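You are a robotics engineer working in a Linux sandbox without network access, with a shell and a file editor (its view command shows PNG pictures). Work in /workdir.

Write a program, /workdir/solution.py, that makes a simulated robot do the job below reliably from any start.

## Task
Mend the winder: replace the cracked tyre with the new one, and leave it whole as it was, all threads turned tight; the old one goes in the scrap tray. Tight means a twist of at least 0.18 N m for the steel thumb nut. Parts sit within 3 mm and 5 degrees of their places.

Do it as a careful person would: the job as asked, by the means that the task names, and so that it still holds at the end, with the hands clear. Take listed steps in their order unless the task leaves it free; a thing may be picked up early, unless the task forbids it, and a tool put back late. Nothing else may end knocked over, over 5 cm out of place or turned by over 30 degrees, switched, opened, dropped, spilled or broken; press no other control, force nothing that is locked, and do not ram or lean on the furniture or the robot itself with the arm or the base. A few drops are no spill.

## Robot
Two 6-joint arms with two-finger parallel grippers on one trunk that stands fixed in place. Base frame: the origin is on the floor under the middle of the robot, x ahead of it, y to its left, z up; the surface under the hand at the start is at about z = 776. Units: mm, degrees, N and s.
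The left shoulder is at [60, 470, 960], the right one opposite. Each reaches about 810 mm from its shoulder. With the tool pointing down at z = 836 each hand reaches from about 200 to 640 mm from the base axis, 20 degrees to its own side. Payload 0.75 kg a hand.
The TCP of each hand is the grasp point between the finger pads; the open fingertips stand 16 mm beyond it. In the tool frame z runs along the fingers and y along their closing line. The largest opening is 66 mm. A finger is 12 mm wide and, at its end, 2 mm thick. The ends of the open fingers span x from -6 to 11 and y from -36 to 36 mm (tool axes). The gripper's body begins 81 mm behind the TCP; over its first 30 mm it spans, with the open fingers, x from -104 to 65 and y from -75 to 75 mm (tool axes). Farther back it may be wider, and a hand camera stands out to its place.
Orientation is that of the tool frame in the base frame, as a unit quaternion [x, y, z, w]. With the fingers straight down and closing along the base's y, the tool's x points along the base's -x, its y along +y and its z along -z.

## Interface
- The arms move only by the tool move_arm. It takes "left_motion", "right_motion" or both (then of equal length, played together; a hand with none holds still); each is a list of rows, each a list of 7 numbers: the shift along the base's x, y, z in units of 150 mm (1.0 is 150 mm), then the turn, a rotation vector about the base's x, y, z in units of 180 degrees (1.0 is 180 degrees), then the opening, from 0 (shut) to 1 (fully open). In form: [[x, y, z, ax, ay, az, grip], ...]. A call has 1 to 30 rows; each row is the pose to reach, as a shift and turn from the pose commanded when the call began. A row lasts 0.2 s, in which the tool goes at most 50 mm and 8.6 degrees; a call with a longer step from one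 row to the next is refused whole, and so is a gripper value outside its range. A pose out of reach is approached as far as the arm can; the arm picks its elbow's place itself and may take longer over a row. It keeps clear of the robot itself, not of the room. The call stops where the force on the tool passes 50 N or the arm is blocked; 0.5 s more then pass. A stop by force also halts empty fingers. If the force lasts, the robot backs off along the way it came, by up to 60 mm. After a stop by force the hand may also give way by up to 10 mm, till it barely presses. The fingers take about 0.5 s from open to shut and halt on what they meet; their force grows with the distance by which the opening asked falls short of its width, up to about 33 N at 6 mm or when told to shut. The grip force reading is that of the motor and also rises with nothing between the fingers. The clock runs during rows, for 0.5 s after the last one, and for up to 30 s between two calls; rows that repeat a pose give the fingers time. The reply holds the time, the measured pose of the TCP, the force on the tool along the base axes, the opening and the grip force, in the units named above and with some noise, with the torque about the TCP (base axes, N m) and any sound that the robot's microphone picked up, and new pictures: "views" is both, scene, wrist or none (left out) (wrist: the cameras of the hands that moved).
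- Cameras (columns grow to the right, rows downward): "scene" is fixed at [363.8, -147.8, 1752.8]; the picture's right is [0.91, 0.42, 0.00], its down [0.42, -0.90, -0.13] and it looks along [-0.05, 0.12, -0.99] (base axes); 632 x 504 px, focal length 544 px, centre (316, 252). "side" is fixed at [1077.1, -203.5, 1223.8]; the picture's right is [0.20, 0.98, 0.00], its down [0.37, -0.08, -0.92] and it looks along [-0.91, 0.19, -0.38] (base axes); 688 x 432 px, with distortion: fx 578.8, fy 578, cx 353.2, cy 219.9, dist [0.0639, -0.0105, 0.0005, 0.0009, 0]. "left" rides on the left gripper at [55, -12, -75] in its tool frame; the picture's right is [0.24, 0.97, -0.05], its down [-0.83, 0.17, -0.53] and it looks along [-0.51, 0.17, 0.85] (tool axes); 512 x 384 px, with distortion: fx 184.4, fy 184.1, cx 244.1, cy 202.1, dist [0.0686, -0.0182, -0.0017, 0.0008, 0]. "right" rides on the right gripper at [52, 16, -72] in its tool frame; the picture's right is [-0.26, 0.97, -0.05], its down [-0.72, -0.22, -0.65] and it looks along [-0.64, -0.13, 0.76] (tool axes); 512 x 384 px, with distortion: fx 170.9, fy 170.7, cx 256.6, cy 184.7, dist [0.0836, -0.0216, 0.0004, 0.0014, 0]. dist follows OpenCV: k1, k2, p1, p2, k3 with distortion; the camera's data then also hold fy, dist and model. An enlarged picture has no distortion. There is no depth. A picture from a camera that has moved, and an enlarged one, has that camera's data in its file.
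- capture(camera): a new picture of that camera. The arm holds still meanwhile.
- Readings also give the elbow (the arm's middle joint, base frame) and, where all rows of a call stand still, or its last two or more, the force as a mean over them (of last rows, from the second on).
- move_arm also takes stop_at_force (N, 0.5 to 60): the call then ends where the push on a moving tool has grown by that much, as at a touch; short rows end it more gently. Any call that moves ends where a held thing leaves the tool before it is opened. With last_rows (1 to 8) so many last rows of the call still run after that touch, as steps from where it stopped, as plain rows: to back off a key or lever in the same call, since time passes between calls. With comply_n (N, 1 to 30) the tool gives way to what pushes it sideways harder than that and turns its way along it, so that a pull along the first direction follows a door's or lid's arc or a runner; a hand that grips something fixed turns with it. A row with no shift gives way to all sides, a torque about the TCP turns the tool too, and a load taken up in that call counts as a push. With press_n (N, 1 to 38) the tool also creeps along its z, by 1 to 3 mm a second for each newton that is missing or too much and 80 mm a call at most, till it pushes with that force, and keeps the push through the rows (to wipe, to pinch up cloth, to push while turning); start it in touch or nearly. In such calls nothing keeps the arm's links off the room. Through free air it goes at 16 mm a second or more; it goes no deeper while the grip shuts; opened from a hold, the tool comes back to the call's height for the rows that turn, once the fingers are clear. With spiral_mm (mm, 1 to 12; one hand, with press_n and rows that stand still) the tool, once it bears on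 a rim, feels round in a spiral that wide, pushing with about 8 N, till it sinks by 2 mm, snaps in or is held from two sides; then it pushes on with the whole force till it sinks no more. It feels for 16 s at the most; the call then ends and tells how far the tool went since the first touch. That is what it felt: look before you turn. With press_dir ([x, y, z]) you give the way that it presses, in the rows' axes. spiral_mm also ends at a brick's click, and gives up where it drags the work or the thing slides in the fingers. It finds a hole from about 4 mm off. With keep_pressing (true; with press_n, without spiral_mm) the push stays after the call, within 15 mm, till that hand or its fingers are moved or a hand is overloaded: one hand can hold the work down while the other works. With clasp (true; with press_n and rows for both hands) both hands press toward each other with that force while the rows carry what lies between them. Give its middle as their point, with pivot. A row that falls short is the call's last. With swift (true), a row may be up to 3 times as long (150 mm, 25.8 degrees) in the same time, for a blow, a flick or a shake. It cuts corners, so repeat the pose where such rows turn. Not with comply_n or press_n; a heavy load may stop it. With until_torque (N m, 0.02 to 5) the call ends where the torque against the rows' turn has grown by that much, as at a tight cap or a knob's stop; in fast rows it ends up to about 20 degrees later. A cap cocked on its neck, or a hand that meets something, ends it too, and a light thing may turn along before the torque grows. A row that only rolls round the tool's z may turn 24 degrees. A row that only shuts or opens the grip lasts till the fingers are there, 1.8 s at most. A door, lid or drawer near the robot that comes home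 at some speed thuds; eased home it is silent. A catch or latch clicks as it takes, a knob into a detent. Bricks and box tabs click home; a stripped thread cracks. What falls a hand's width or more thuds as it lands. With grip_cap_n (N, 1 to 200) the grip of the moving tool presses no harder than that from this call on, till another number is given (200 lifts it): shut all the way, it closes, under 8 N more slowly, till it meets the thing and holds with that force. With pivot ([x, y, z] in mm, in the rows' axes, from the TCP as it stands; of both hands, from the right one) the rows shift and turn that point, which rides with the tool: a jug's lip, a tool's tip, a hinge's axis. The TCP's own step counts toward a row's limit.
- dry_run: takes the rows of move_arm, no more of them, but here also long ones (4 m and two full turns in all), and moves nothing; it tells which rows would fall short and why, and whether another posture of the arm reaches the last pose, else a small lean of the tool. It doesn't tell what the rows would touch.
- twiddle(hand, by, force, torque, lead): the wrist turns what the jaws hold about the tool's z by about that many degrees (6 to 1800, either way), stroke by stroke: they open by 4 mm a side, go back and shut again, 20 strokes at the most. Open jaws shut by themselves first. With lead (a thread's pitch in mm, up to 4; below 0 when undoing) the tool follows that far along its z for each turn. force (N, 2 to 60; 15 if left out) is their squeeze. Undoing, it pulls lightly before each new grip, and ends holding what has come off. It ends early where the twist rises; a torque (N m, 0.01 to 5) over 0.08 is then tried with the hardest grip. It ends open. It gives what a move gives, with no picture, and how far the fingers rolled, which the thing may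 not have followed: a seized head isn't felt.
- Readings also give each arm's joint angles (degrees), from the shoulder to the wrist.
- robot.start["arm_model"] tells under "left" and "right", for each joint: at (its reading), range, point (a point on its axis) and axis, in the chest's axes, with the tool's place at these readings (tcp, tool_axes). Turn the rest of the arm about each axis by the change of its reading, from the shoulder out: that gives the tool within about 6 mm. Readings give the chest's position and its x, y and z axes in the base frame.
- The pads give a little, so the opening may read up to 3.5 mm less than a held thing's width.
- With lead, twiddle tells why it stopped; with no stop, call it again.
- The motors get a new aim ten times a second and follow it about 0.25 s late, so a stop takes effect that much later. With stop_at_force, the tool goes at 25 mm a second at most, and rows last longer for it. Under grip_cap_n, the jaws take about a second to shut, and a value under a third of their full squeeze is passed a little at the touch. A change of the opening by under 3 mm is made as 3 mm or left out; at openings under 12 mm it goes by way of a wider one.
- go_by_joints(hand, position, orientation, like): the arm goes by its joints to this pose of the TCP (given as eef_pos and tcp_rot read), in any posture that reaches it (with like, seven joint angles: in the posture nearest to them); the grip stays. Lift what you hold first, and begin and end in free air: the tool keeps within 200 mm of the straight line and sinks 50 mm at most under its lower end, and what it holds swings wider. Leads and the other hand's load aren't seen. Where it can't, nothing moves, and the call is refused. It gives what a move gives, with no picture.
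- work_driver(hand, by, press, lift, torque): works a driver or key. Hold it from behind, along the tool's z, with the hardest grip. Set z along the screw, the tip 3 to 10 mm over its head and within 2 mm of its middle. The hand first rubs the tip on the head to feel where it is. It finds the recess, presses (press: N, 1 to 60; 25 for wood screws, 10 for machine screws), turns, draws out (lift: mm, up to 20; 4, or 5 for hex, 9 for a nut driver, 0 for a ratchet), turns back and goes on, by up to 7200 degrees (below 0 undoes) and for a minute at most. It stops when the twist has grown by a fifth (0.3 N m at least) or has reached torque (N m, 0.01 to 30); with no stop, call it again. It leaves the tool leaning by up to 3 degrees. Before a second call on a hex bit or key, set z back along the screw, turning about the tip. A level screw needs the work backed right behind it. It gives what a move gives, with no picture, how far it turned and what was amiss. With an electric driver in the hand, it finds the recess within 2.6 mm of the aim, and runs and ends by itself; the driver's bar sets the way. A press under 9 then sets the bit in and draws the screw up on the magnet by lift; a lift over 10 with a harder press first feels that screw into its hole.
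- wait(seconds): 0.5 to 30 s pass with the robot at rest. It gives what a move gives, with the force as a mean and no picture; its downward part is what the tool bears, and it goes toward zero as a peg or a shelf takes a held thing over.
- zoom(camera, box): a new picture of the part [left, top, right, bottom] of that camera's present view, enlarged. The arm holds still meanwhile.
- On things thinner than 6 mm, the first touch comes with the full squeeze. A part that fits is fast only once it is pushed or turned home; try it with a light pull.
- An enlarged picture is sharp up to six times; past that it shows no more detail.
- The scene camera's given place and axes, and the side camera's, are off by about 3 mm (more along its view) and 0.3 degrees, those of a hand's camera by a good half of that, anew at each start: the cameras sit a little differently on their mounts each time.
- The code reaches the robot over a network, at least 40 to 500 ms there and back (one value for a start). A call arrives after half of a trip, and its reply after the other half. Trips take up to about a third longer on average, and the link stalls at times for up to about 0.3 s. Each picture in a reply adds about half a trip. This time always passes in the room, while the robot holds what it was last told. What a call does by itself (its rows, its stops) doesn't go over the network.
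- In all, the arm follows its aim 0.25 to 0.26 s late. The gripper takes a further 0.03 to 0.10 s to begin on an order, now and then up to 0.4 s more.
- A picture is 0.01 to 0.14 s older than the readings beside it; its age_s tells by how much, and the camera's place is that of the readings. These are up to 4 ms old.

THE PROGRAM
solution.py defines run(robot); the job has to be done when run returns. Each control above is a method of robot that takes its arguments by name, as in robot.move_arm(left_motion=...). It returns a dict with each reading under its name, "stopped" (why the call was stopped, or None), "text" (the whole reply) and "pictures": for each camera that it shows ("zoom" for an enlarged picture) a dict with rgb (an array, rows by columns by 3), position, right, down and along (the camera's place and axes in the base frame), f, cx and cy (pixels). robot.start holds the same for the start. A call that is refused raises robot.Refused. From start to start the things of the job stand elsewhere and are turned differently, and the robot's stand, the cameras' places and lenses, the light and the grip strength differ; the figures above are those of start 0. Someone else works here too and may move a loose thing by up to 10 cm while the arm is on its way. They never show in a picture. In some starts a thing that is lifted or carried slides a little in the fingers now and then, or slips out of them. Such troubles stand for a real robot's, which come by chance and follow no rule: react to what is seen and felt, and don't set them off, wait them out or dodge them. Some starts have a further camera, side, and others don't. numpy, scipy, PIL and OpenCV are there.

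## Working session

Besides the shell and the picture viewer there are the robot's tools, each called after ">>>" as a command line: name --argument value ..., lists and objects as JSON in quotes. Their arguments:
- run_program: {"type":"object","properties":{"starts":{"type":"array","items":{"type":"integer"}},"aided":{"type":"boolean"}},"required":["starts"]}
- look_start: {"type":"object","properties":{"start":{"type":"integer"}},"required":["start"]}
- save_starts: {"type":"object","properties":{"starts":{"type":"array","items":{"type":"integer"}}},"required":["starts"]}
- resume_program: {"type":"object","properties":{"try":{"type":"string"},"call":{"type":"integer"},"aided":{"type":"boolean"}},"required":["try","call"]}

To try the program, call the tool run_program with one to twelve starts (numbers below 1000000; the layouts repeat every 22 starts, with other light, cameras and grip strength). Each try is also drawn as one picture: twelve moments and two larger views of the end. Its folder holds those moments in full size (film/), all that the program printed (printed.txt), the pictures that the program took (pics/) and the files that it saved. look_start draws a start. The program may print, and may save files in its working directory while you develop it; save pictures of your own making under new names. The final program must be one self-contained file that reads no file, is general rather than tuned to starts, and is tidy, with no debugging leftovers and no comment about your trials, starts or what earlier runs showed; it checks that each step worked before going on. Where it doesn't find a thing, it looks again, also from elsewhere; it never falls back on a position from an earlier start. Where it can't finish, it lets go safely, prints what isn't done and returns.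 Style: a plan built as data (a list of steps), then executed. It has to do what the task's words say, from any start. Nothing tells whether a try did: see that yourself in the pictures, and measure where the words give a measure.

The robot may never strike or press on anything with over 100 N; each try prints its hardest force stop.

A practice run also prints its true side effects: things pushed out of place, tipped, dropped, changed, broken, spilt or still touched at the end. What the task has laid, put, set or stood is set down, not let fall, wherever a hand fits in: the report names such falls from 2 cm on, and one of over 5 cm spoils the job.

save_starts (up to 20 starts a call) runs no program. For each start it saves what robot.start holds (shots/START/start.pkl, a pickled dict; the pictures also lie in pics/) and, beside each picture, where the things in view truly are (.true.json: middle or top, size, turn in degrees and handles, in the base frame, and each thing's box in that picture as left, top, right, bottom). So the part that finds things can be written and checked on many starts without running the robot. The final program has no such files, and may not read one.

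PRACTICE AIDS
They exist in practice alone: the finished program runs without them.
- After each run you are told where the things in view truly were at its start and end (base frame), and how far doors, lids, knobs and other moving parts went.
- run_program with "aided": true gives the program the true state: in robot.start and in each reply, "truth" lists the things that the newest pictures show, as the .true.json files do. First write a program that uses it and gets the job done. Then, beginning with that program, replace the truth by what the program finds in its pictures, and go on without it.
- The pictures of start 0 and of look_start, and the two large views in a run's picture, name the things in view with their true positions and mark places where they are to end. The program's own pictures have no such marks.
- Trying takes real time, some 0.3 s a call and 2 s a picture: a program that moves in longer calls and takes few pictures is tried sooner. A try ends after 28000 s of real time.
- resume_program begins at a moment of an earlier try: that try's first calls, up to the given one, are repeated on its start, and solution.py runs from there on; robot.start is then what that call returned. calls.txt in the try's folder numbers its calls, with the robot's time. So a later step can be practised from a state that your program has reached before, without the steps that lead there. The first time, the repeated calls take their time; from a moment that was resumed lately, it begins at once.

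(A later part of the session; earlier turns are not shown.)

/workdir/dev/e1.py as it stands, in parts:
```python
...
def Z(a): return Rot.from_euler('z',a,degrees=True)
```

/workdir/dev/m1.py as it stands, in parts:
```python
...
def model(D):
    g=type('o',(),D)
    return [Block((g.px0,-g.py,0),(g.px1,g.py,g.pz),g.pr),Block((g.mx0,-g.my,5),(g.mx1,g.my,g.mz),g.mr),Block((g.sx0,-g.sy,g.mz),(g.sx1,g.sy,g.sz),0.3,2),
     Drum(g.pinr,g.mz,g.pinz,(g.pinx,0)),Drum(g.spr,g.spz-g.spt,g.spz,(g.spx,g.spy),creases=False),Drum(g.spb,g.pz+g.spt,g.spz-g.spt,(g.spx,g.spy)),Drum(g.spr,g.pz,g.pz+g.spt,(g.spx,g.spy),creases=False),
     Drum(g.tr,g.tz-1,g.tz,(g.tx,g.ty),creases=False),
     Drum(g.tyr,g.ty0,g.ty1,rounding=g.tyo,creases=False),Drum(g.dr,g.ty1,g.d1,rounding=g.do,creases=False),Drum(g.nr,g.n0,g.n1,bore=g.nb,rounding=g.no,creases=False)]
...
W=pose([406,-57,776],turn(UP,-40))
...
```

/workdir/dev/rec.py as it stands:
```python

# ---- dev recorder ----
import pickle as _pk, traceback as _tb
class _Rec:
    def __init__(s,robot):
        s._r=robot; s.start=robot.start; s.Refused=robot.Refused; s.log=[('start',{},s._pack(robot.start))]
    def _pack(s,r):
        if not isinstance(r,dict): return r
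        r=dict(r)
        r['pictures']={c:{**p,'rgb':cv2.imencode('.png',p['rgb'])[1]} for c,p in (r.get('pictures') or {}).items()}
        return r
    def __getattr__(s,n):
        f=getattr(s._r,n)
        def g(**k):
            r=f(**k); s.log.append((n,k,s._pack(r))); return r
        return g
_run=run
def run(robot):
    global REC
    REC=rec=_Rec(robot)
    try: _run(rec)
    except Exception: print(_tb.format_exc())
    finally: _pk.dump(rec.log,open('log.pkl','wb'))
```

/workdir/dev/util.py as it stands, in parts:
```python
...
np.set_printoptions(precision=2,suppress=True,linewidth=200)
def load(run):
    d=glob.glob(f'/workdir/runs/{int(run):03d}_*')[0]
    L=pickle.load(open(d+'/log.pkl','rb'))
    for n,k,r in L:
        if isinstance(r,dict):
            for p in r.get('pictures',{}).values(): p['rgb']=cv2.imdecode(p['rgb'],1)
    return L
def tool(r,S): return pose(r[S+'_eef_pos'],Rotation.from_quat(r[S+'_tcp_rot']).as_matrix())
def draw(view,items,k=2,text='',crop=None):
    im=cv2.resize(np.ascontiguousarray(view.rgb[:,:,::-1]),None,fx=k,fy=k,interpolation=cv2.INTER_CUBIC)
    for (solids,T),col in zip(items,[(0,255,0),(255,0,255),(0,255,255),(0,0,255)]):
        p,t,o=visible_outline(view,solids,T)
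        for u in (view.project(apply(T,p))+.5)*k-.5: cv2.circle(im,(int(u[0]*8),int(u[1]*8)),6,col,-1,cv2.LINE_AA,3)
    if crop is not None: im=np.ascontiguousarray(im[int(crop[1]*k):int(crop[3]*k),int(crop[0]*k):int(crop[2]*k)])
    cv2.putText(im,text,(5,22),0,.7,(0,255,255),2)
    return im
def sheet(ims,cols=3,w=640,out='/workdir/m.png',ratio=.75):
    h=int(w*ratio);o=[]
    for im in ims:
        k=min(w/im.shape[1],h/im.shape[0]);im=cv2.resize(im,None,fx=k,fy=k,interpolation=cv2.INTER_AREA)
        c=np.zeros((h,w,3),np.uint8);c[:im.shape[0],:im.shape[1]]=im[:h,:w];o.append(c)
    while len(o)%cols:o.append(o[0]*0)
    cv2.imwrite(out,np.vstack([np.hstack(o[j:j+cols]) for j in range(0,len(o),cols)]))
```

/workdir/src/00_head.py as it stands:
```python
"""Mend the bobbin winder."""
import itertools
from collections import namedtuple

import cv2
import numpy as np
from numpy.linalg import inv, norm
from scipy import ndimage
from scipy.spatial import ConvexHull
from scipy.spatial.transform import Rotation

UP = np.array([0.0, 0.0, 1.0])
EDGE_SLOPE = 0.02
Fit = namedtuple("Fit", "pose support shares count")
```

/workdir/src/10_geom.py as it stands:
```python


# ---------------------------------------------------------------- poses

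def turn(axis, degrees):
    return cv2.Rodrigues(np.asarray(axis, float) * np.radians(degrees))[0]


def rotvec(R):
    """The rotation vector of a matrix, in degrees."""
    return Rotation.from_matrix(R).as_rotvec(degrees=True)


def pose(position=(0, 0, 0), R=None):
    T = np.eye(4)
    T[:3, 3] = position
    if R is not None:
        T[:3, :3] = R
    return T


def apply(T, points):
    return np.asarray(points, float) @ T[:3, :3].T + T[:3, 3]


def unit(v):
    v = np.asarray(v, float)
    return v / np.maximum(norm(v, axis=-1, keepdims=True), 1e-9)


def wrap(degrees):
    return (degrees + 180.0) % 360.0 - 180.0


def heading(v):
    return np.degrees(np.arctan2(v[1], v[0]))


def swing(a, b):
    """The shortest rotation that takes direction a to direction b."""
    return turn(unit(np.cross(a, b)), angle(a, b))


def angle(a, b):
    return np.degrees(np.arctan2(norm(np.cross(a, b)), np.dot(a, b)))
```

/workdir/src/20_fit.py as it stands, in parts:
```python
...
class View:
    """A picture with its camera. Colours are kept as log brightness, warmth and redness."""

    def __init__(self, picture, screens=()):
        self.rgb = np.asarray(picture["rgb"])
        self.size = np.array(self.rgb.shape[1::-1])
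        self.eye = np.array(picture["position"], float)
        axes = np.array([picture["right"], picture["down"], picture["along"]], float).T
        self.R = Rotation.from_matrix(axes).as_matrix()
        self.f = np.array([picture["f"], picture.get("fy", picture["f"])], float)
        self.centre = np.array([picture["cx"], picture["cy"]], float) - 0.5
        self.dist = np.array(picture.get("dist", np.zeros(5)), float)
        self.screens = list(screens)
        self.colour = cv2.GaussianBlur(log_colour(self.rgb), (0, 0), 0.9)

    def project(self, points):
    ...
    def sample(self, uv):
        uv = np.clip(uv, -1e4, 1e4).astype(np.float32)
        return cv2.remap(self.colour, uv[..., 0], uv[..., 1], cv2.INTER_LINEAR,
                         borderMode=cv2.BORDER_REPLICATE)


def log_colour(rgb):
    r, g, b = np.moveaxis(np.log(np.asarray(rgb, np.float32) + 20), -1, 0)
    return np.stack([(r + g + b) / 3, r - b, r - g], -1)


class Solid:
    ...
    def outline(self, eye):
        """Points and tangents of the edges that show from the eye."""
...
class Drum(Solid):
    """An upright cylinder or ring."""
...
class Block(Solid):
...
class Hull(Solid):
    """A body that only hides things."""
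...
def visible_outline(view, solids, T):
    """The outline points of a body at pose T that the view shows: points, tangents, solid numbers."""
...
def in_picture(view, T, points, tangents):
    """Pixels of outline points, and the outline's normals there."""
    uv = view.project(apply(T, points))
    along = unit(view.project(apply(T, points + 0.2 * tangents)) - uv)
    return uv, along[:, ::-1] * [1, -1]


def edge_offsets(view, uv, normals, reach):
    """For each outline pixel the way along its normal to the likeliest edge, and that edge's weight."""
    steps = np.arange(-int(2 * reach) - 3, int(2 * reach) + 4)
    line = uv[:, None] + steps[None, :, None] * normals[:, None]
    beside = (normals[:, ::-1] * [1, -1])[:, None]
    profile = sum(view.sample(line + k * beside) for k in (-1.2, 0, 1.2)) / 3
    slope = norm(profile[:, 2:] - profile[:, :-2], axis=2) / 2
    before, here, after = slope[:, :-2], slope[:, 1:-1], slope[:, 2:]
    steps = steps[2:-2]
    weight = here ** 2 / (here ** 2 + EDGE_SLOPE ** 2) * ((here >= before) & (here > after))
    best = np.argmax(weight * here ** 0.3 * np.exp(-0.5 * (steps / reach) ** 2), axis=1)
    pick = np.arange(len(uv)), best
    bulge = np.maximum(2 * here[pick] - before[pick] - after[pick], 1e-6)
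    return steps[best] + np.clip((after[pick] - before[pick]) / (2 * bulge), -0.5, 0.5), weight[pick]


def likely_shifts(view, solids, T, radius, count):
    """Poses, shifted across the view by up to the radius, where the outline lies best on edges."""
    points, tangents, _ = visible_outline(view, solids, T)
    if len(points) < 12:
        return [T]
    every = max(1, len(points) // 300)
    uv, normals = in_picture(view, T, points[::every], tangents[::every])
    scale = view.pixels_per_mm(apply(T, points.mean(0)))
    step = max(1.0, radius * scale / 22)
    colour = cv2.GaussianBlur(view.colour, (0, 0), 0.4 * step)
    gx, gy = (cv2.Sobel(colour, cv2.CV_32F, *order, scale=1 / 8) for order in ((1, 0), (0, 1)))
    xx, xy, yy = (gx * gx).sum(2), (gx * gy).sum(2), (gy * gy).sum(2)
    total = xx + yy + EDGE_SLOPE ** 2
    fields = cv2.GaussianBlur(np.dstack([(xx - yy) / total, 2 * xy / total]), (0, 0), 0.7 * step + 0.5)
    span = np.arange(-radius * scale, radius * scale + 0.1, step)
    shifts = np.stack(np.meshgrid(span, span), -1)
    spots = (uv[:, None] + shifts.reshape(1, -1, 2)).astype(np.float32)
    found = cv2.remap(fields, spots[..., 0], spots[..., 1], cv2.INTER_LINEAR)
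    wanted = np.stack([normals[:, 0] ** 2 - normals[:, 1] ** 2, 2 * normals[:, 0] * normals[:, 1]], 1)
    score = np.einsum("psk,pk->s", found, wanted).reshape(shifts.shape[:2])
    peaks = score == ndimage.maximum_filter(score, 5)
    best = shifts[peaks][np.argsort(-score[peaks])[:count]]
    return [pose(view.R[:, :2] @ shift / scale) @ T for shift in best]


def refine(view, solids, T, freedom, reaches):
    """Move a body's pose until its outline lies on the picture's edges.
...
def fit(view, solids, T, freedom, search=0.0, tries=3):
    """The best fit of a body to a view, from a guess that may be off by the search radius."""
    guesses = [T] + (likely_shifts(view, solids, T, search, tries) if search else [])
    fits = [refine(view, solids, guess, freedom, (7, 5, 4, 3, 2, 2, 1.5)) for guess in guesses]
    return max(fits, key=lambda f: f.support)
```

```bash
cd /workdir; cat > dev/bundle.py <<'E'
from scipy.spatial import cKDTree
def bundle(D,free,items,iters=6,reach=(4,3,2,2,1.5,1.5),prior=1.0):
    """items: list of [view, modelfn, pose, freedom]"""
    D=dict(D);D0=dict(D)
    for it in range(iters):
        n=len(free);H=np.eye(n)/prior**2;g=np.array([D0[k]-D[k] for k in free])/prior**2;sup=[];cache={}
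        for item in items:
            v,fn,T,fr=item
            if fn not in cache: cache[fn]=(fn(D),[fn({**D,k:D[k]+.02}) for k in free])
            M,Ms=cache[fn];rc=reach[min(it,len(reach)-1)]
            f=refine(v,M,T,fr,(rc,rc));T=item[2]=f.pose;sup.append(f.support)
            p,t,o=visible_outline(v,M,T)
            if len(p)<12: continue
            uv,nn=in_picture(v,T,p,t);off,w=edge_offsets(v,uv,nn,rc)
            eye=apply(inv(T),v.eye);Jd=np.zeros((len(p),n))
            for j,M2 in enumerate(Ms):
                for si,(s1,s2) in enumerate(zip(M,M2)):
                    m=o==si
                    if not m.any() or (s1.edges.shape==s2.edges.shape and s1.rounding==s2.rounding and np.allclose(s1.edges,s2.edges,atol=1e-9,rtol=0)):continue
                    p2=s2.outline(eye)[0];d,i=cKDTree(p2).query(p[m])
                    Jd[m,j]=np.where(d<.1,((v.project(apply(T,p2[i]))-uv[m])*nn[m]).sum(1)/.02,0)
            Jp=np.stack([((v.project(apply(T@pose(.01*e[:3],turn(.01*e[3:],1)),p))-uv)*nn).sum(1)/.01 for e in np.eye(6)],1)
            w=w/(1+(off/(.7*rc))**2)**2
            A=(Jp.T*w)@Jp+np.diag(np.maximum(fr[:6],1e-4)**-2.);B=(Jp.T*w)@Jd
            H+=(Jd.T*w)@Jd-B.T@np.linalg.solve(A,B);g+=(Jd.T*w)@off-B.T@np.linalg.solve(A,(Jp.T*w)@off)
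        d=np.linalg.solve(H,g)
        for k,x in zip(free,d):D[k]=round(float(D[k]+np.clip(1.3*x,-1,1)),2)
    print('support',np.round(sup,2));print(D)
    return D
E
cat > dev/m2.py <<'E'
__name__='x'
exec(open('/workdir/dev/m1.py').read());exec(open('/workdir/dev/bundle.py').read())
items=[]
for v,t in zip(views,tools):
    fr=[20,20,20,10,10,10,0] if t else [5,5,5,.02,.02,1,0]
    items.append([v,model,fit(v,model(D),W,fr,search=20).pose,fr])
D=bundle(D,[k for k in D if k not in('px0','n1')],items,14,(4,4,4,3,3,3,2,2,2,1.5))
for (v,_,T,_),t in zip(items,tools):
    if t: Tt=W@inv(T)@t[0];print(f'{Tt[:3,3]-t[0][:3,3]} {rotvec(Tt[:3,:3]@t[0][:3,:3].T)} {t[1][6]}')
    else: print(T[:3,3])
sheet([draw(items[i][0],[(model(D),items[i][2])]) for i in(0,1,12,13)],2,800)
E
python3 dev/m2.py | tr -s ' '
```

```text
support [0.77 0.85 0.78 0.9 0.84 0.82 0.86 0.86 0.88 0.86 0.84 0.82 0.84 0.84 0.8 0.81 0.81 0.83 0.83 0.81 0.82 0.81 0.84 0.83 0.83 0.85 0.87]
{'px0': -102.4, 'px1': 79.36, 'py': 47.8, 'pz': 16.47, 'pr': 3.63, 'mx0': 22.78, 'mx1': 74.63, 'my': 30.83, 'mz': 32.97, 'mr': 8.03, 'sx0': 53.63, 'sx1': 64.89, 'sy': 9.45, 'sz': 34.67, 'pinx': 27.85, 'pinr': 3.86, 'pinz': 45.7, 'spx': -82.39, 'spy': 21.1, 'spr': 13.41, 'spz': 54.64, 'spt': 3.5, 'spb': 12.18, 'tx': -78.56, 'ty': -26.98, 'tr': 7.58, 'tz': 31.7, 'tyr': 23.05, 'ty0': 36.99, 'ty1': 47.63, 'tyo': 2.39, 'dr': 17.96, 'd1': 57.2, 'do': 0.27, 'nr': 12.53, 'n0': 59.29, 'n1': 70.3, 'no': 2.87, 'nb': 2.31}
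[404.06 -57.53 777.45]
[404.51 -57.47 777.75]
[407.46 -57.47 775.49]
[407.57 -57.47 775.39]
[-1.49 5.08 -2.4 ] [-1.84 -2.96 1.74] 140.4
[-0.9 4.79 -2.37] [-1.68 -2.63 1.54] 140.4
[-2.19 3.48 -2.17] [-2.06 -3.03 1.64] 95.8
[-1.74 3.17 -2.29] [-1.82 -2.8 1.6 ] 95.8
[-1.42 2.01 -2.27] [-1.82 -2.95 1.51] 50.7
[-0.87 1.92 -2.35] [-1.76 -2.62 1.66] 50.7
[-0.01 0.87 -1.96] [-1.78 -2.79 1.59] 5.4
[ 0.34 1.07 -2. ] [-2.01 -2.56 1.63] 5.4
[ 1.74 1.18 -2.25] [-1.33 -2.8 1.54] -40.1
[ 1.74 1.25 -2.43] [-1.37 -2.8 1.63] -40.1
[ 2.79 2.68 -2.13] [-1.28 -2.69 1.52] -84.9
[ 2.88 3.01 -2.29] [-1.55 -2.6 1.59] -84.9
[ 2.27 4.34 -2.67] [-1.37 -2.49 1.46] -129.5
[ 1.82 4.52 -2.62] [-1.45 -2.71 1.55] -129.5
[ 0.58 1.09 -2.33] [-1.63 -2.67 1.6 ] 4.4
[ 0.51 0.9 -2.44] [-1.58 -2.71 1.63] 4.7
[ 0.58 0.92 -2.49] [-1.56 -2.71 1.64] 4.7
[ 0.61 0.92 -2.45] [-1.64 -2.72 1.61] 4.7
[ 0.62 0.87 -2.44] [-1.6 -2.72 1.63] 4.7
[-0.31 0.95 -2.86] [-1.73 -3.06 1.16] 4.7
[ 0.93 0.97 -1.73] [-1.49 -2.9 1.82] 5.1
[-0.32 0.3 -1.17] [-2.03 -2.65 1.29] -2.7
[-0.19 1.57 -3.18] [-1.56 -3.3 1.18] 11.6
```

View /workdir/m.png

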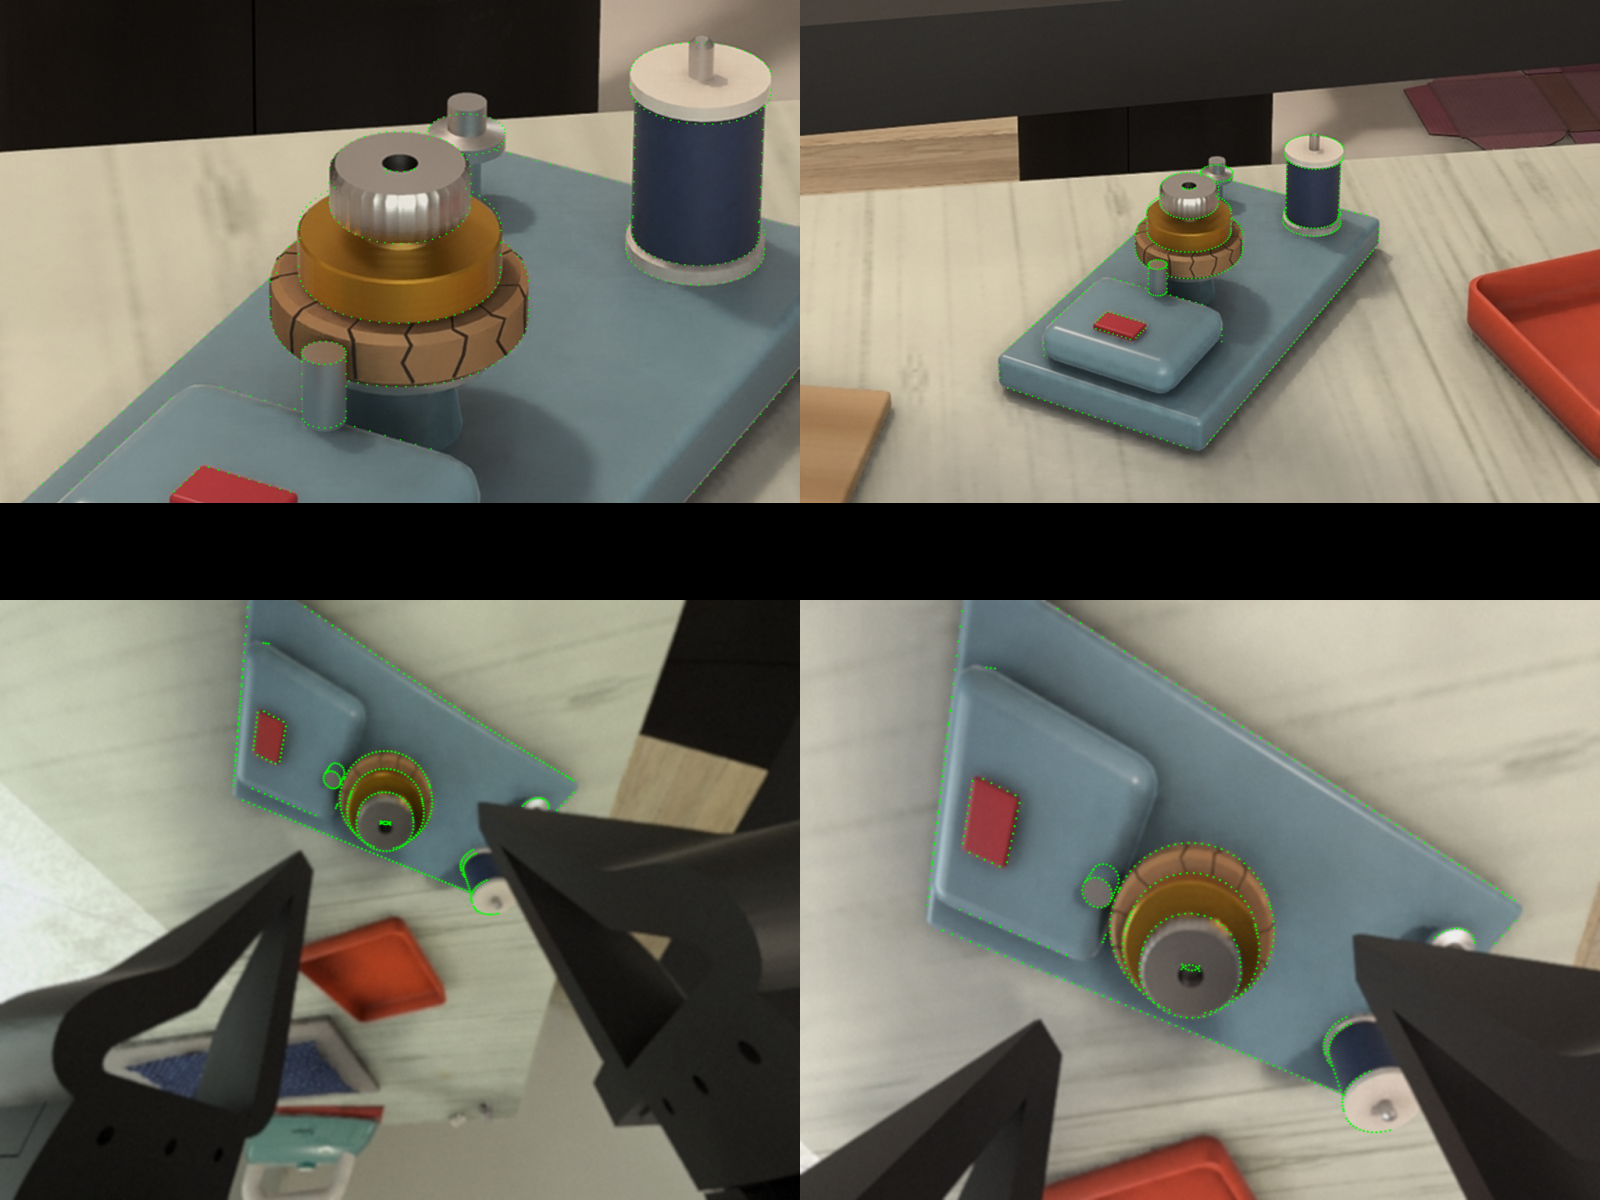

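```bash
cd /workdir; cat > src/30_chain.py <<'E'


# ---------------------------------------------------------------- arms

class Chain:
    """An arm's kinematics, in the frame of its readings. Angles are in degrees."""
    JOINTS = [0, 1, 3, 4, 5, 6]
    WEIGHTS = np.array([1, 1, 1, 5, 5, 5.0])

    def __init__(self, start, side):
        model = start["arm_model"][side]
        chest = pose(start["chest position"], np.array(start["chest axes"], float).T)
        self.at = np.array(model["at"], float)[self.JOINTS]
        self.range = np.array(model["range"], float)[self.JOINTS]
        self.points = apply(chest, np.array(model["point"])[self.JOINTS])
        self.axes = unit(np.array(model["axis"], float)[self.JOINTS] @ chest[:3, :3].T)
        tool_axes = Rotation.from_matrix(np.array(model["tool_axes"], float).T).as_matrix()
        self.tool = chest @ pose(model["tcp"], tool_axes)
        self.shoulder = self.points[1]
        self.stretch = norm(self.points[2] - self.shoulder) + norm(self.points[4] - self.points[2])
        self.hand = norm(self.tool[:3, 3] - self.points[4])

    def forward(self, q):
        """The tool's pose and its Jacobian."""
        T, axes, points = np.eye(4), [], []
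        for axis, point, degrees in zip(self.axes, self.points, q - self.at):
            axes.append(T[:3, :3] @ axis)
            points.append(apply(T, point))
            R = turn(axis, degrees)
            T = T @ pose(point - R @ point, R)
        T = T @ self.tool
        return T, np.vstack([np.radians(np.cross(axes, T[:3, 3] - points)).T, np.transpose(axes)])

    def inverse(self, T, q):
        q = np.array(q, float)
        for _ in range(40):
            now, J = self.forward(q)
            error = difference(T, now) * self.WEIGHTS
            if norm(error) < 0.005:
                break
            J = J * self.WEIGHTS[:, None]
            step = np.linalg.solve(J.T @ J + 1e-3 * np.eye(6), J.T @ error)
            q += step * min(1.0, 15 / np.abs(step).max())
        return q

    def spare_reach(self, T):
        return self.stretch - norm(apply(T, (0, 0, -self.hand)) - self.shoulder)
E
cat >> src/10_geom.py <<'E'


def difference(goal, now):
    """The shift and turn from one pose to another."""
    return np.r_[goal[:3, 3] - now[:3, 3], rotvec(goal[:3, :3] @ now[:3, :3].T)]


def displaced(T, change):
    return pose(T[:3, 3] + change[:3], turn(change[3:], 1) @ T[:3, :3])
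E
cat > dev/e2.py <<'E'
np.set_printoptions(precision=2,suppress=True,linewidth=200)
DOWN=np.diag([-1.,1,-1])
class A:
    def __init__(s,robot,side):
        s.r=robot;s.side=side;s.last=robot.start;s.ch=Chain(robot.start,side);s.g=1
        s.aim=pose(np.array(s.last[side+'_eef_pos'])+[0,0,10],DOWN)
        s.last=robot.go_by_joints(hand=side,position=list(s.aim[:3,3]),orientation=[0,1,0,0],like=s.last[side+'_joint angles'])
        s.show()
    @property
    def q(s): return np.array(s.last[s.side+'_joint angles'])[Chain.JOINTS]
    @property
    def qc(s): return s.ch.inverse(s.aim,s.q)
    def go(s,T=None,g=None,n=None,hold=0,**k):
        T=s.aim if T is None else T
        if g is not None: s.g=g
        d=difference(T,s.aim)
        n=n or int(max(norm(d[:3])/30,norm(d[3:])/8))+1
        rows=[list(d/[150,150,150,180,180,180]*min(i+1,n)/n)+[s.g] for i in range(n+hold)]
        s.last=s.r.move_arm(**{s.side+'_motion':rows},**k);s.aim=T
        s.show();return s.last
    def show(s):
        l=s.last;S=s.side
        DATA.append((S,s.q,s.qc,len(REC.log)-1))
        print(S[0],s.q,s.qc-s.q,l['stopped'] or '',file=OUT)
DATA=[];OUT=open('out.txt','w')
E
cat > dev/x.py <<'E'
def run(robot):
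    T={t['name']:t for t in robot.start['truth']}
    nut=np.array(T['steel thumb nut']['centre']);rng=np.random.default_rng(1)
    arms=[A(robot,s) for s in('left','right')]
    home=lambda a:pose([330,a.ch.shoulder[1]*.8,1020],DOWN)
    for a in arms:a.go(home(a))
    for a in arms:
        sh=a.ch.shoulder;d=nut[:2]-sh[:2];h=heading(d);r=min(norm(d),565)
        for i in range(14):
            hh=h+rng.uniform(-4,20)*np.sign(sh[1]);rr=r-rng.uniform(0,150)*(i%3>0)
            p=np.r_[sh[:2]+rr*turn(UP,hh)[:2,0],nut[2]+rng.uniform(60,85)]
            to=nut-p;yaw=wrap(heading(to)-hh) if norm(to[:2])>60 else rng.uniform(-80,80)
            a.go(pose(p,turn(UP,hh+np.clip(yaw,-85,85))@DOWN),views='wrist')
        a.go(pose(np.r_[sh[:2]+r*turn(UP,h)[:2,0],nut[2]+70],turn(UP,h)@DOWN),views='wrist')
        print('roll',file=OUT)
        for x in(75,75,-75,-75,-75,-75,150): a.go(a.aim@pose(R=turn(UP,x)),n=abs(x)//24+1,views='wrist')
        if a.side=='right':
          for j in range(5):
            print('joint',j,file=OUT)
            for x in [-1.5]+[-.12]*6+[.3]*(9 if j==1 else 5)+[.12]*6:
                a.go(a.ch.forward(a.qc+np.eye(6)[j]*x)[0])
        a.go(home(a))
    _pk.dump(DATA,open('data.pkl','wb'));OUT.close()
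E
cat src/*.py dev/e2.py dev/x.py dev/rec.py > solution.py
```

```text
(no output)
```

>>> run_program --starts '[0,10,12]' --aided true

```text
start 0: the program ran to its end; ended at 198 s after 144 calls; force stops 0; side effects: none; picture: runs/005_start0/film.png
truly, at the start (base frame, mm): table bobbin winder middle [397.0, -50.0, 808.0], turned -40.0 degrees; new tyre middle [471.0, -271.0, 789.0], turned 9.0 degrees; brass clamp disc middle [406.0, -57.0, 829.0], turned -40.0 degrees; steel thumb nut middle [406.0, -57.0, 840.0], turned -40.0 degrees; cracked tyre middle [406.0, -57.0, 819.0], turned -40.0 degrees; scrap top [472.0, 136.0, 780.0], turned 100.0 degrees; scrap tray middle [472.0, 136.0, 787.0], turned 100.0 degrees; spare tyre board middle [467.0, -257.0, 779.0], turned 72.0 degrees
truly, at the end (base frame, mm): table bobbin winder middle [397.0, -50.0, 808.0], turned -40.0 degrees; new tyre middle [471.0, -271.0, 789.0], turned 9.0 degrees; brass clamp disc middle [406.0, -57.0, 829.0], turned -40.0 degrees; steel thumb nut middle [406.0, -57.0, 840.0], turned -40.0 degrees; cracked tyre middle [406.0, -57.0, 819.0], turned -40.0 degrees; scrap top [472.0, 136.0, 780.0], turned 100.0 degrees; spare tyre board middle [467.0, -257.0, 779.0], turned 72.0 degrees; scrap tray middle [472.0, 136.0, 787.0], turned 100.0 degrees; steel ruler middle [616.0, -453.0, 776.0], turned 124.0 degrees; tailors chalk middle [555.0, -646.0, 779.0], turned -47.0 degrees

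start 10: the program ran to its end; ended at 205 s after 144 calls; force stops 0; side effects: none; picture: runs/005_start10/film.png
truly, at the start (base frame, mm): table bobbin winder middle [349.0, 26.0, 810.0], turned -90.0 degrees; new tyre middle [458.0, -172.0, 792.0], turned 70.0 degrees; brass clamp disc middle [349.0, 15.0, 830.0], turned -90.0 degrees; steel thumb nut middle [349.0, 15.0, 841.0], turned -90.0 degrees; cracked tyre middle [349.0, 15.0, 821.0], turned -90.0 degrees; scrap top [389.0, 234.0, 783.0], turned 72.0 degrees; scrap tray middle [389.0, 234.0, 790.0], turned 72.0 degrees; spare tyre board middle [430.0, -194.0, 783.0], turned -93.0 degrees; steel ruler middle [627.0, -361.0, 779.0], turned 129.0 degrees; steel washer middle [703.0, -20.0, 781.0], turned 122.0 degrees
truly, at the end (base frame, mm): table bobbin winder middle [349.0, 26.0, 810.0], turned -90.0 degrees; new tyre middle [458.0, -172.0, 792.0], turned 70.0 degrees; brass clamp disc middle [349.0, 15.0, 830.0], turned -90.0 degrees; steel thumb nut middle [349.0, 15.0, 841.0], turned -90.0 degrees; cracked tyre middle [349.0, 15.0, 821.0], turned -90.0 degrees; scrap top [389.0, 234.0, 783.0], turned 72.0 degrees; scrap tray middle [389.0, 234.0, 790.0], turned 72.0 degrees; spare tyre board middle [430.0, -194.0, 783.0], turned -93.0 degrees; steel ruler middle [627.0, -361.0, 779.0], turned 129.0 degrees; tailors chalk middle [654.0, -535.0, 782.0], turned -89.0 degrees

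start 12: the program ran to its end; ended at 227 s after 144 calls; force stops 0; side effects: none; picture: runs/005_start12/film.png
truly, at the start (base frame, mm): table bobbin winder middle [418.0, 9.0, 813.0], turned -83.0 degrees; new tyre middle [403.0, -160.0, 793.0], turned 69.0 degrees; brass clamp disc middle [419.0, -3.0, 835.0], turned -83.0 degrees; steel thumb nut middle [419.0, -3.0, 846.0], turned -83.0 degrees; cracked tyre middle [419.0, -3.0, 825.0], turned -83.0 degrees; scrap top [448.0, 184.0, 784.0], turned -84.0 degrees; spare tyre board middle [428.0, -194.0, 784.0], turned -93.0 degrees; scrap tray middle [448.0, 184.0, 790.0], turned -84.0 degrees
truly, at the end (base frame, mm): table bobbin winder middle [418.0, 9.0, 813.0], turned -83.0 degrees; new tyre middle [403.0, -160.0, 793.0], turned 69.0 degrees; brass clamp disc middle [419.0, -3.0, 835.0], turned -83.0 degrees; steel thumb nut middle [419.0, -3.0, 846.0], turned -83.0 degrees; cracked tyre middle [419.0, -3.0, 825.0], turned -83.0 degrees; scrap top [448.0, 184.0, 784.0], turned -84.0 degrees; spare tyre board middle [428.0, -194.0, 784.0], turned -93.0 degrees; scrap tray middle [448.0, 184.0, 790.0], turned -84.0 degrees; steel ruler middle [662.0, -407.0, 780.0], turned 130.0 degrees; dotted tie cloth middle [710.0, 406.0, 793.0], its own corners [[556.0, 516.0, 793.0], [569.0, 294.0, 792.0], [849.0, 306.0, 792.0], [836.0, 528.0, 795.0]], 100% lying open
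```

```bash
cd /workdir; sed -i "s|def load(run):|def load(run,st='*'):|; s|{int(run):03d}_\*'|{int(run):03d}_start{st}'|" dev/util.py
cat > dev/an2.py <<'E'
exec(open('/workdir/dev/util.py').read())
for st in (0,10,12):
    Dt=pickle.load(open(f'runs/005_start{st}/data.pkl','rb'))
    for S in('left','right'):
        d=[x for x in Dt if x[0]==S];q=np.array([x[1] for x in d]);c=np.array([x[2] for x in d]);lag=(c-q)[1:17];dq=np.diff(q,axis=0)[:16]
        print(st,S,'first lag',(c-q)[0])
        print('  ',' | '.join(' '.join(f'{lag[m,j].mean():.2f}±{lag[m,j].std():.2f}' if m.any() else '-' for m in(dq[:,j]<-.3,dq[:,j]>.3)) for j in range(6)))
        if S=='right':
            print((q-q[16])[17:24,:5].T.round(1).tolist())
            i=24
            for j in range(5):
                n=22 if j==1 else 18
                print('  j',j,'dq',(np.diff(q[i-1:i+n,j])*10).round().astype(int).tolist(),'lag',(c-q)[[i,i+6,i+n-7,i+n-1],j]);i+=n
E
python3 dev/an2.py | tr -s ' ' | tr -d ','
```

```text
0 left first lag [ 0.01 -0.48 -0.62 0.03 0.13 -0.05]
 -0.27±0.15 0.23±0.04 | -2.65±0.42 -0.28±0.44 | -0.81±0.83 0.28±0.37 | - - | -0.30±0.19 0.11±0.45 | -0.42±0.18 0.42±0.15
0 right first lag [-0.02 -0.1 -0.88 0.03 0.2 0.05]
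 -0.22±0.15 0.32±0.10 | -2.50±0.42 -0.21±0.23 | -0.98±0.53 0.18±0.28 | 0.15±0.00 - | -0.25±0.17 0.28±0.40 | -0.31±0.18 0.46±0.27
[[0.0 0.0 -0.1 -0.1 -0.1 -0.1 -0.1] [0.3 0.4 0.3 0.4 0.4 0.5 0.6] [-0.5 -0.7 -0.7 -0.8 -0.8 -0.9 -1.1] [-0.1 -0.1 -0.1 -0.1 -0.2 -0.1 -0.2] [0.1 0.2 0.1 0.3 0.2 0.3 0.3]]
 j 0 dq [-13 0 -1 -2 -1 -2 -1 0 2 3 4 3 1 1 2 1 1 1] lag [-0.17 -0.19 0.11 0.13]
 j 1 dq [0 0 0 0 0 0 0 0 0 0 0 0 0 0 0 0 0 1 0 4 0 0] lag [-2.23 -2.96 -0.26 -0.04]
 j 2 dq [-10 -1 -3 -2 -4 -4 -1 2 6 3 3 3 0 0 3 6 0 0] lag [-1.26 -0.48 -0.68 -0.86]
 j 3 dq [-13 -1 -4 0 -2 -1 0 0 0 4 3 4 0 0 4 0 0 3] lag [-0.3 -0.22 0.18 0.2 ]
 j 4 dq [-5 -4 0 -7 -1 0 0 0 1 4 1 2 0 0 4 0 0 7] lag [-0.67 -0.19 0.51 0.13]
10 left first lag [-0.06 -0.77 -0.78 0.13 0.57 0.02]
 -0.20±0.23 0.21±0.14 | -2.26±0.39 -0.23±0.30 | -1.04±0.63 0.16±0.28 | - - | -0.22±0.32 0.35±0.41 | -0.33±0.21 0.37±0.21
10 right first lag [-0.05 -0.67 -0.81 -0.07 0.21 -0.03]
 -0.15±0.18 0.25±0.16 | -2.35±0.29 0.32±0.37 | -2.12±0.69 0.03±0.34 | - - | -0.16±0.22 0.87±0.47 | -0.34±0.24 0.42±0.29
[[-0.1 -0.1 -0.1 -0.1 -0.1 -0.1 -0.1] [1.0 1.3 1.4 1.4 1.4 1.4 1.4] [-1.7 -2.2 -2.4 -2.1 -2.0 -2.4 -2.4] [0.0 0.1 0.0 0.0 0.0 -0.1 -0.1] [0.7 1.0 1.1 0.9 0.9 1.0 1.0]]
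 j 0 dq [-13 -1 0 -2 -2 -1 0 0 2 3 4 3 1 1 1 1 1 1] lag [-0.19 -0.31 -0.01 0.11]
 j 1 dq [0 0 0 0 0 0 0 0 0 0 0 0 0 0 0 2 0 0 1 2 0 1] lag [-2.47 -3.2 -0.7 -0.38]
 j 2 dq [-16 -7 -5 0 -8 -3 -2 -2 13 2 3 0 8 -1 7 0 -4 1] lag [-1.04 0.74 0.64 0.26]
 j 3 dq [-14 -3 0 0 -3 0 -2 1 1 5 0 5 0 0 0 6 0 0] lag [-0.2 -0.12 0.18 0.3 ]
 j 4 dq [-9 -1 -1 -1 -1 -8 0 -4 7 -1 10 0 0 4 1 0 0 0] lag [-0.84 -0.36 -0.06 0.16]
12 left first lag [-0.05 -0.11 -1.01 0.05 0.42 -0.08]
 -0.25±0.12 0.09±0.11 | -2.75±0.61 -0.18±0.69 | -1.25±1.28 0.71±0.69 | - - | -0.52±0.48 0.42±0.58 | -0.38±0.12 0.27±0.18
12 right first lag [ 0.09 -0.16 -1.13 -0.16 0.41 0.05]
 -0.30±0.25 0.18±0.15 | -2.48±0.52 -0.20±0.70 | -1.47±0.83 0.20±0.44 | - - | -0.17±0.24 0.38±0.42 | -0.42±0.22 0.24±0.19
[[0.0 0.0 0.1 0.1 0.1 0.1 0.1] [0.6 0.6 0.6 0.5 0.6 0.5 0.6] [-0.1 0.0 0.5 -0.1 0.7 0.3 0.5] [0.3 0.1 0.1 0.1 0.0 0.0 0.0] [-0.1 -0.2 -0.5 0.2 -0.5 -0.1 -0.4]]
 j 0 dq [-11 -1 -2 -1 -2 -1 -1 0 2 3 3 3 1 1 2 0 0 0] lag [-0.35 -0.27 0.13 0.45]
 j 1 dq [0 0 0 -1 -6 -1 0 0 0 0 0 0 0 0 0 0 1 4 0 0 1 1] lag [-2.87 -2.79 -0.09 -0.07]
 j 2 dq [-22 -7 0 0 0 9 1 1 0 0 6 2 0 0 3 0 0 0] lag [-0.84 -1.85 -1.25 -0.83]
 j 3 dq [-14 0 -2 0 -3 0 -3 0 2 1 4 3 2 1 0 5 0 0] lag [-0.2 -0.12 0.38 0.3 ]
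 j 4 dq [-13 0 0 0 0 -11 0 6 3 1 3 1 0 1 2 1 0 0] lag [0.24 0.62 0.72 1.04]
```

```bash
cd /workdir; python3 - <<'E'
s=open('src/20_fit.py').read()
s=s.replace('''    """A picture with its camera. Colours are kept as log brightness, warmth and redness."""''','''    """A picture with its camera, and the bodies (solid, pose) that screen part of it."""''')
s=s.replace("self.colour = cv2.GaussianBlur(log_colour(self.rgb), (0, 0), 0.9)","self.smooth = cv2.GaussianBlur(self.rgb.astype(np.float32), (0, 0), 0.8)")
s=s.replace("return cv2.remap(self.colour, uv","return cv2.remap(self.smooth, uv")
s=s.replace('''def log_colour(rgb):
    r, g, b = np.moveaxis(np.log(np.asarray(rgb, np.float32) + 20), -1, 0)
    return np.stack([(r + g + b) / 3, r - b, r - g], -1)
''','''def log_colour(rgb):
    """Brightness, warmth and redness on a log scale, where light and colour cast only add a constant."""
    return np.log(np.asarray(rgb, np.float32) + 20) @ OPPONENT
''')
s=s.replace("    slope = norm(profile[:, 2:] - profile[:, :-2], axis=2) / 2\n","""    level = ndimage.maximum_filter1d(profile, 9, axis=1) + ndimage.minimum_filter1d(profile, 9, axis=1) + 40
    slope = norm((profile[:, 2:] - profile[:, :-2]) / level[:, 1:-1] @ OPPONENT, axis=2)
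""")
s=s.replace("cv2.GaussianBlur(view.colour, (0, 0), 0.4 * step)","cv2.GaussianBlur(log_colour(view.smooth), (0, 0), 0.4 * step)")
open('src/20_fit.py','w').write(s)
s=open('src/00_head.py').read()
s=s.replace("EDGE_SLOPE","OPPONENT = np.array([[1 / 3, 1, 1], [1 / 3, 0, -1], [1 / 3, -1, 0]], np.float32)\nEDGE_SLOPE")
open('src/00_head.py','w').write(s)
E
cat > src/25_shapes.py <<'E'


# ---------------------------------------------------------------- shapes
# Nominal sizes in mm; the common size factor is measured. The winder's frame stands on the table
# under the spindle, with x towards the motor. A part's frame is in the middle of its underside.

def winder_body():
    return [Block((-102.4, -47.8, 0), (79.4, 47.8, 16.4), rounding=3.6),
            Block((22.8, -30.8, 5), (74.6, 30.8, 33), rounding=8, pitch=6),
            Block((53.6, -9.45, 33), (64.9, 9.45, 34.7), rounding=0.3, pitch=1.5),
            Drum(3.85, 33, 45.7, (27.85, 0)),
            Drum(13.4, 51.1, 54.6, SPOOL, creases=False),
            Drum(12.2, 19.9, 51.1, SPOOL),
            Drum(13.4, 16.4, 19.9, SPOOL, creases=False),
            Drum(7.6, 30.7, 31.7, (-78.6, -27), creases=False)]


def tyre_shape(z=0.0):
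    return [Drum(23.05, z, z + 10.6, bore=14, rounding=2.0, creases=False)]


def disc_shape(z=0.0):
    return [Drum(18, z, z + 8.8, bore=3.5, rounding=0.3, creases=False)]


def nut_shape(z=0.0):
    return [Drum(12.5, z + 2.1, z + 13.2, rounding=2.6, creases=False)]


def finger_shape(opening):
    sections = [(18, 6, 4), (-30, 17, 23), (-60, 22, 32), (-85, 22, 32)]
    return [Hull([(x * half, side * (opening / 2 + y), z)
                  for z, half, thickness in sections for x in (-1, 1) for y in (-2, thickness)])
            for side in (-1, 1)]
E
echo "SPOOL = (-82.4, 21.1)" >> src/00_head.py
cat > dev/an3.py <<'E'
exec(open('/workdir/dev/util.py').read())
M=winder_body()+tyre_shape(37.5)+disc_shape(48.3)+nut_shape(57.1)
out=[]
for st in (0,10,12):
    L=load(5,st);Dt=pickle.load(open(f'runs/005_start{st}/data.pkl','rb'))
    T={t['name']:t for t in L[0][2]['truth']};w=T['table bobbin winder'];k=w['size'][0]/181.8
    W=pose(T['steel thumb nut']['centre'][:2]+[w['foot_top_z'][0]],turn(UP,w['yaw'])*k)
    for S in('left','right'):
        rows=[]
        for s,q,qc,i in Dt:
            r=L[i][2]
            if s!=S or S not in r['pictures']:continue
            t=tool(r,S);v=View(r['pictures'][S],[(f,t) for f in finger_shape(66)])
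            f=fit(v,M,W,[20,20,20,10,10,10,0],search=25)
            if f.support>.6 and f.count>250: rows.append((q,t,W@inv(f.pose)@t,f.support))
        out.append((st,S,Chain(L[0][2],S),rows,W))
pickle.dump([(a,b,d,e) for a,b,c,d,e in out],open('dev/cal.pkl','wb'))
for st,S,ch,rows,W in out:
    print(st,S,len(rows))
    for q,t,tt,s in rows[:9] if S=='right' else rows[:4]:
        d=difference(tt,t);Z=turn(UP,-heading(t[:3,3]-ch.shoulder));print('  ',q[[0,1,2,5]].round(),(Z@d[:3]).round(1),(Z@d[3:]).round(1),round(s,2))
    # joint offset model + camera offset
    A=[];b=[]
    for q,t,tt,s in rows:
        J=ch.forward(q)[1];A.append(np.c_[J,np.vstack([t[:3,:3],np.zeros((3,3))])]*np.array([1,1,1,3,3,3])[:,None]);b.append(difference(tt,t)*[1,1,1,3,3,3])
    A=np.vstack(A);b=np.concatenate(b);x=np.linalg.solve(A.T@A+.01*np.eye(9),A.T@b);print('  fit',x,'res',((b-A@x).reshape(-1,6)/[1,1,1,3,3,3]).std(0))
E
python3 dev/an3.py | tr -s ' '
```

```text
0 left 22
 [ 48. 49. 44. -57.] [ 3.2 -4.6 -6.2] [ 3.9 -0.4 -3.4] 0.87
 [ 38. 39. 65. -68.] [ 5. -1.9 -4.4] [ 3.6 -0.2 -4.8] 0.82
 [ 41. 35. 71. -60.] [ 3.8 -1.9 -5. ] [ 3.6 -0.4 -4.6] 0.85
 [60. 49. 42. 29.] [ 6. -3.1 -7.2] [ 4.1 -0.6 -3.1] 0.9
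 fit [ 1.72 0.76 0.11 -3.97 -1.44 -1.43 -1.5 -1.01 -1.28] res [0.77 0.47 0.78 0.11 0.17 0.27]
0 right 22
 [ 40. 40. 57. -85.] [ 3.6 -0.1 0.1] [-3.4 -0.4 1.3] 0.8
 [ 41. 27. 83. -48.] [ 2.6 -0.9 -0. ] [-3.2 -0.3 2. ] 0.81
 [50. 18. 97. 1.] [ 0.8 -2.3 0.9] [-2.4 -0.2 2.7] 0.85
 [ 35. 41. 56. -85.] [ 2.8 -0.3 0.1] [-3.4 -0.7 1.2] 0.8
 [ 49. 40. 60. -58.] [ 2.7 -0.8 -2.3] [-3.1 -0.8 1.6] 0.83
 [ 34. 28. 83. -73.] [ 2.6 -1. 1.5] [-3.4 -0.4 1.9] 0.79
 [ 54. 41. 55. -54.] [ 2.7 -0.6 -2.1] [-3.1 -0.7 1.4] 0.83
 [ 48. 36. 69. -49.] [ 2.5 -0.5 -1.3] [-3.2 -0.5 1.8] 0.8
 [ 31. 36. 67. -85.] [ 2.5 -2.8 4.9] [-4. -0.2 1.5] 0.78
 fit [ 1.41 0.61 0.38 -3.32 -1.41 0.5 1.88 -0.98 -6.64] res [0.47 0.75 1.61 0.25 0.22 0.21]
10 left 22
 [ 49. 41. 58. -85.] [-0.7 3.6 2.6] [-2.5 0.9 -0.6] 0.88
 [ 39. 32. 75. -84.] [-0.3 2.7 2.8] [-2.4 0.8 -0.4] 0.85
 [ 42. 30. 79. -75.] [-0.7 3.4 2.4] [-2.4 0.7 -0.4] 0.84
 [ 61. 41. 57. -28.] [-3.4 3.9 2.8] [-2.8 0.8 -0.8] 0.88
 fit [-1.12 0.08 -0.92 2.61 1.64 -2.25 2.03 1.12 1.37] res [0.23 0.4 0.47 0.14 0.15 0.19]
10 right 22
 [ 43. 48. 44. -85.] [ 3.3 -7.7 3.4] [-0.9 2.2 -0.7] 0.83
 [ 45. 44. 54. -85.] [ 2.5 -8.4 3. ] [-0.8 2. -0.7] 0.84
 [ 46. 24. 89. -50.] [-0.3 -7. 1.7] [-0.6 1.6 -0.6] 0.84
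 [ 44. 48. 45. -84.] [ 2. -7.8 2.7] [-0.8 2.1 -0.9] 0.83
 [ 43. 21. 90. -57.] [ 0.9 -6. 1.5] [-0.6 1.7 -0.7] 0.8
 [ 51. 38. 66. -63.] [-0.8 -8.1 3. ] [-0.8 1.8 -0.9] 0.85
 [ 48. 49. 40. -85.] [ 1.8 -7.9 2.9] [-0.9 2. -1. ] 0.84
 [ 56. 42. 59. -50.] [-1.3 -8.1 1.9] [-0.6 1.7 -0.8] 0.87
 [ 40. 42. 56. -84.] [ 2.8 -7.2 3.3] [-0.9 2. -0.7] 0.81
 fit [ -0.29 1.7 -0.49 -0.58 0.39 0.74 2.67 -1.93 -15.52] res [0.97 0.81 1.44 0.32 0.15 0.19]
12 left 21
 [ 44. 49. 43. -75.] [-1.3 -0.9 -2.9] [-0.1 0.3 5.7] 0.79
 [ 34. 39. 63. -77.] [ 0.7 -2.7 -3.9] [0.2 0.3 4.6] 0.78
 [ 37. 35. 68. -68.] [ 1.7 0.7 -5.4] [0.1 0.4 4.6] 0.79
 [ 56. 50. 38. -28.] [ 1.9 1.1 -5. ] [0.1 0.4 4.7] 0.85
 fit [-0.19 -0.17 -0.54 0.16 1.05 4.71 -3.12 1.06 9.21] res [1.14 1.46 0.96 0.22 0.16 0.8 ]
12 right 22
 [ 36. 49. 41. -85.] [-3.2 -8.2 -8.4] [-1.8 -0.6 -0.7] 0.68
 [ 38. 44. 52. -79.] [1.7 2. 1.1] [-5. -0.4 0.7] 0.89
 [ 40. 25. 89. -45.] [ 3.7 -5.9 -10.7] [ 0.6 -2.9 2.8] 0.7
 [ 37. 48. 45. -85.] [ -9.4 -10.7 -6. ] [-1.9 -1.7 -0.8] 0.65
 [ 36. 21. 91. -53.] [ 6.4 -3.2 -11.5] [-1. -1.5 2.6] 0.74
 [ 45. 37. 65. -51.] [-0.1 0.8 3.1] [-4.9 -0.3 0.9] 0.89
 [ 41. 49. 39. -83.] [0.9 3.1 1.3] [-5. -0.4 -0.4] 0.9
 [ 50. 42. 58. -27.] [3.1 3.3 2.2] [-5.4 -0.4 1.2] 0.87
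 [ 38. 20. 95. -46.] [ 4.4 -4.6 -9.6] [ 0. -1.8 2.9] 0.7
 fit [ 1.6 -0.21 -2.98 -4.14 2.24 1.57 1.83 3.03 18.35] res [1.42 4.35 4.22 1.68 0.71 0.91]
```

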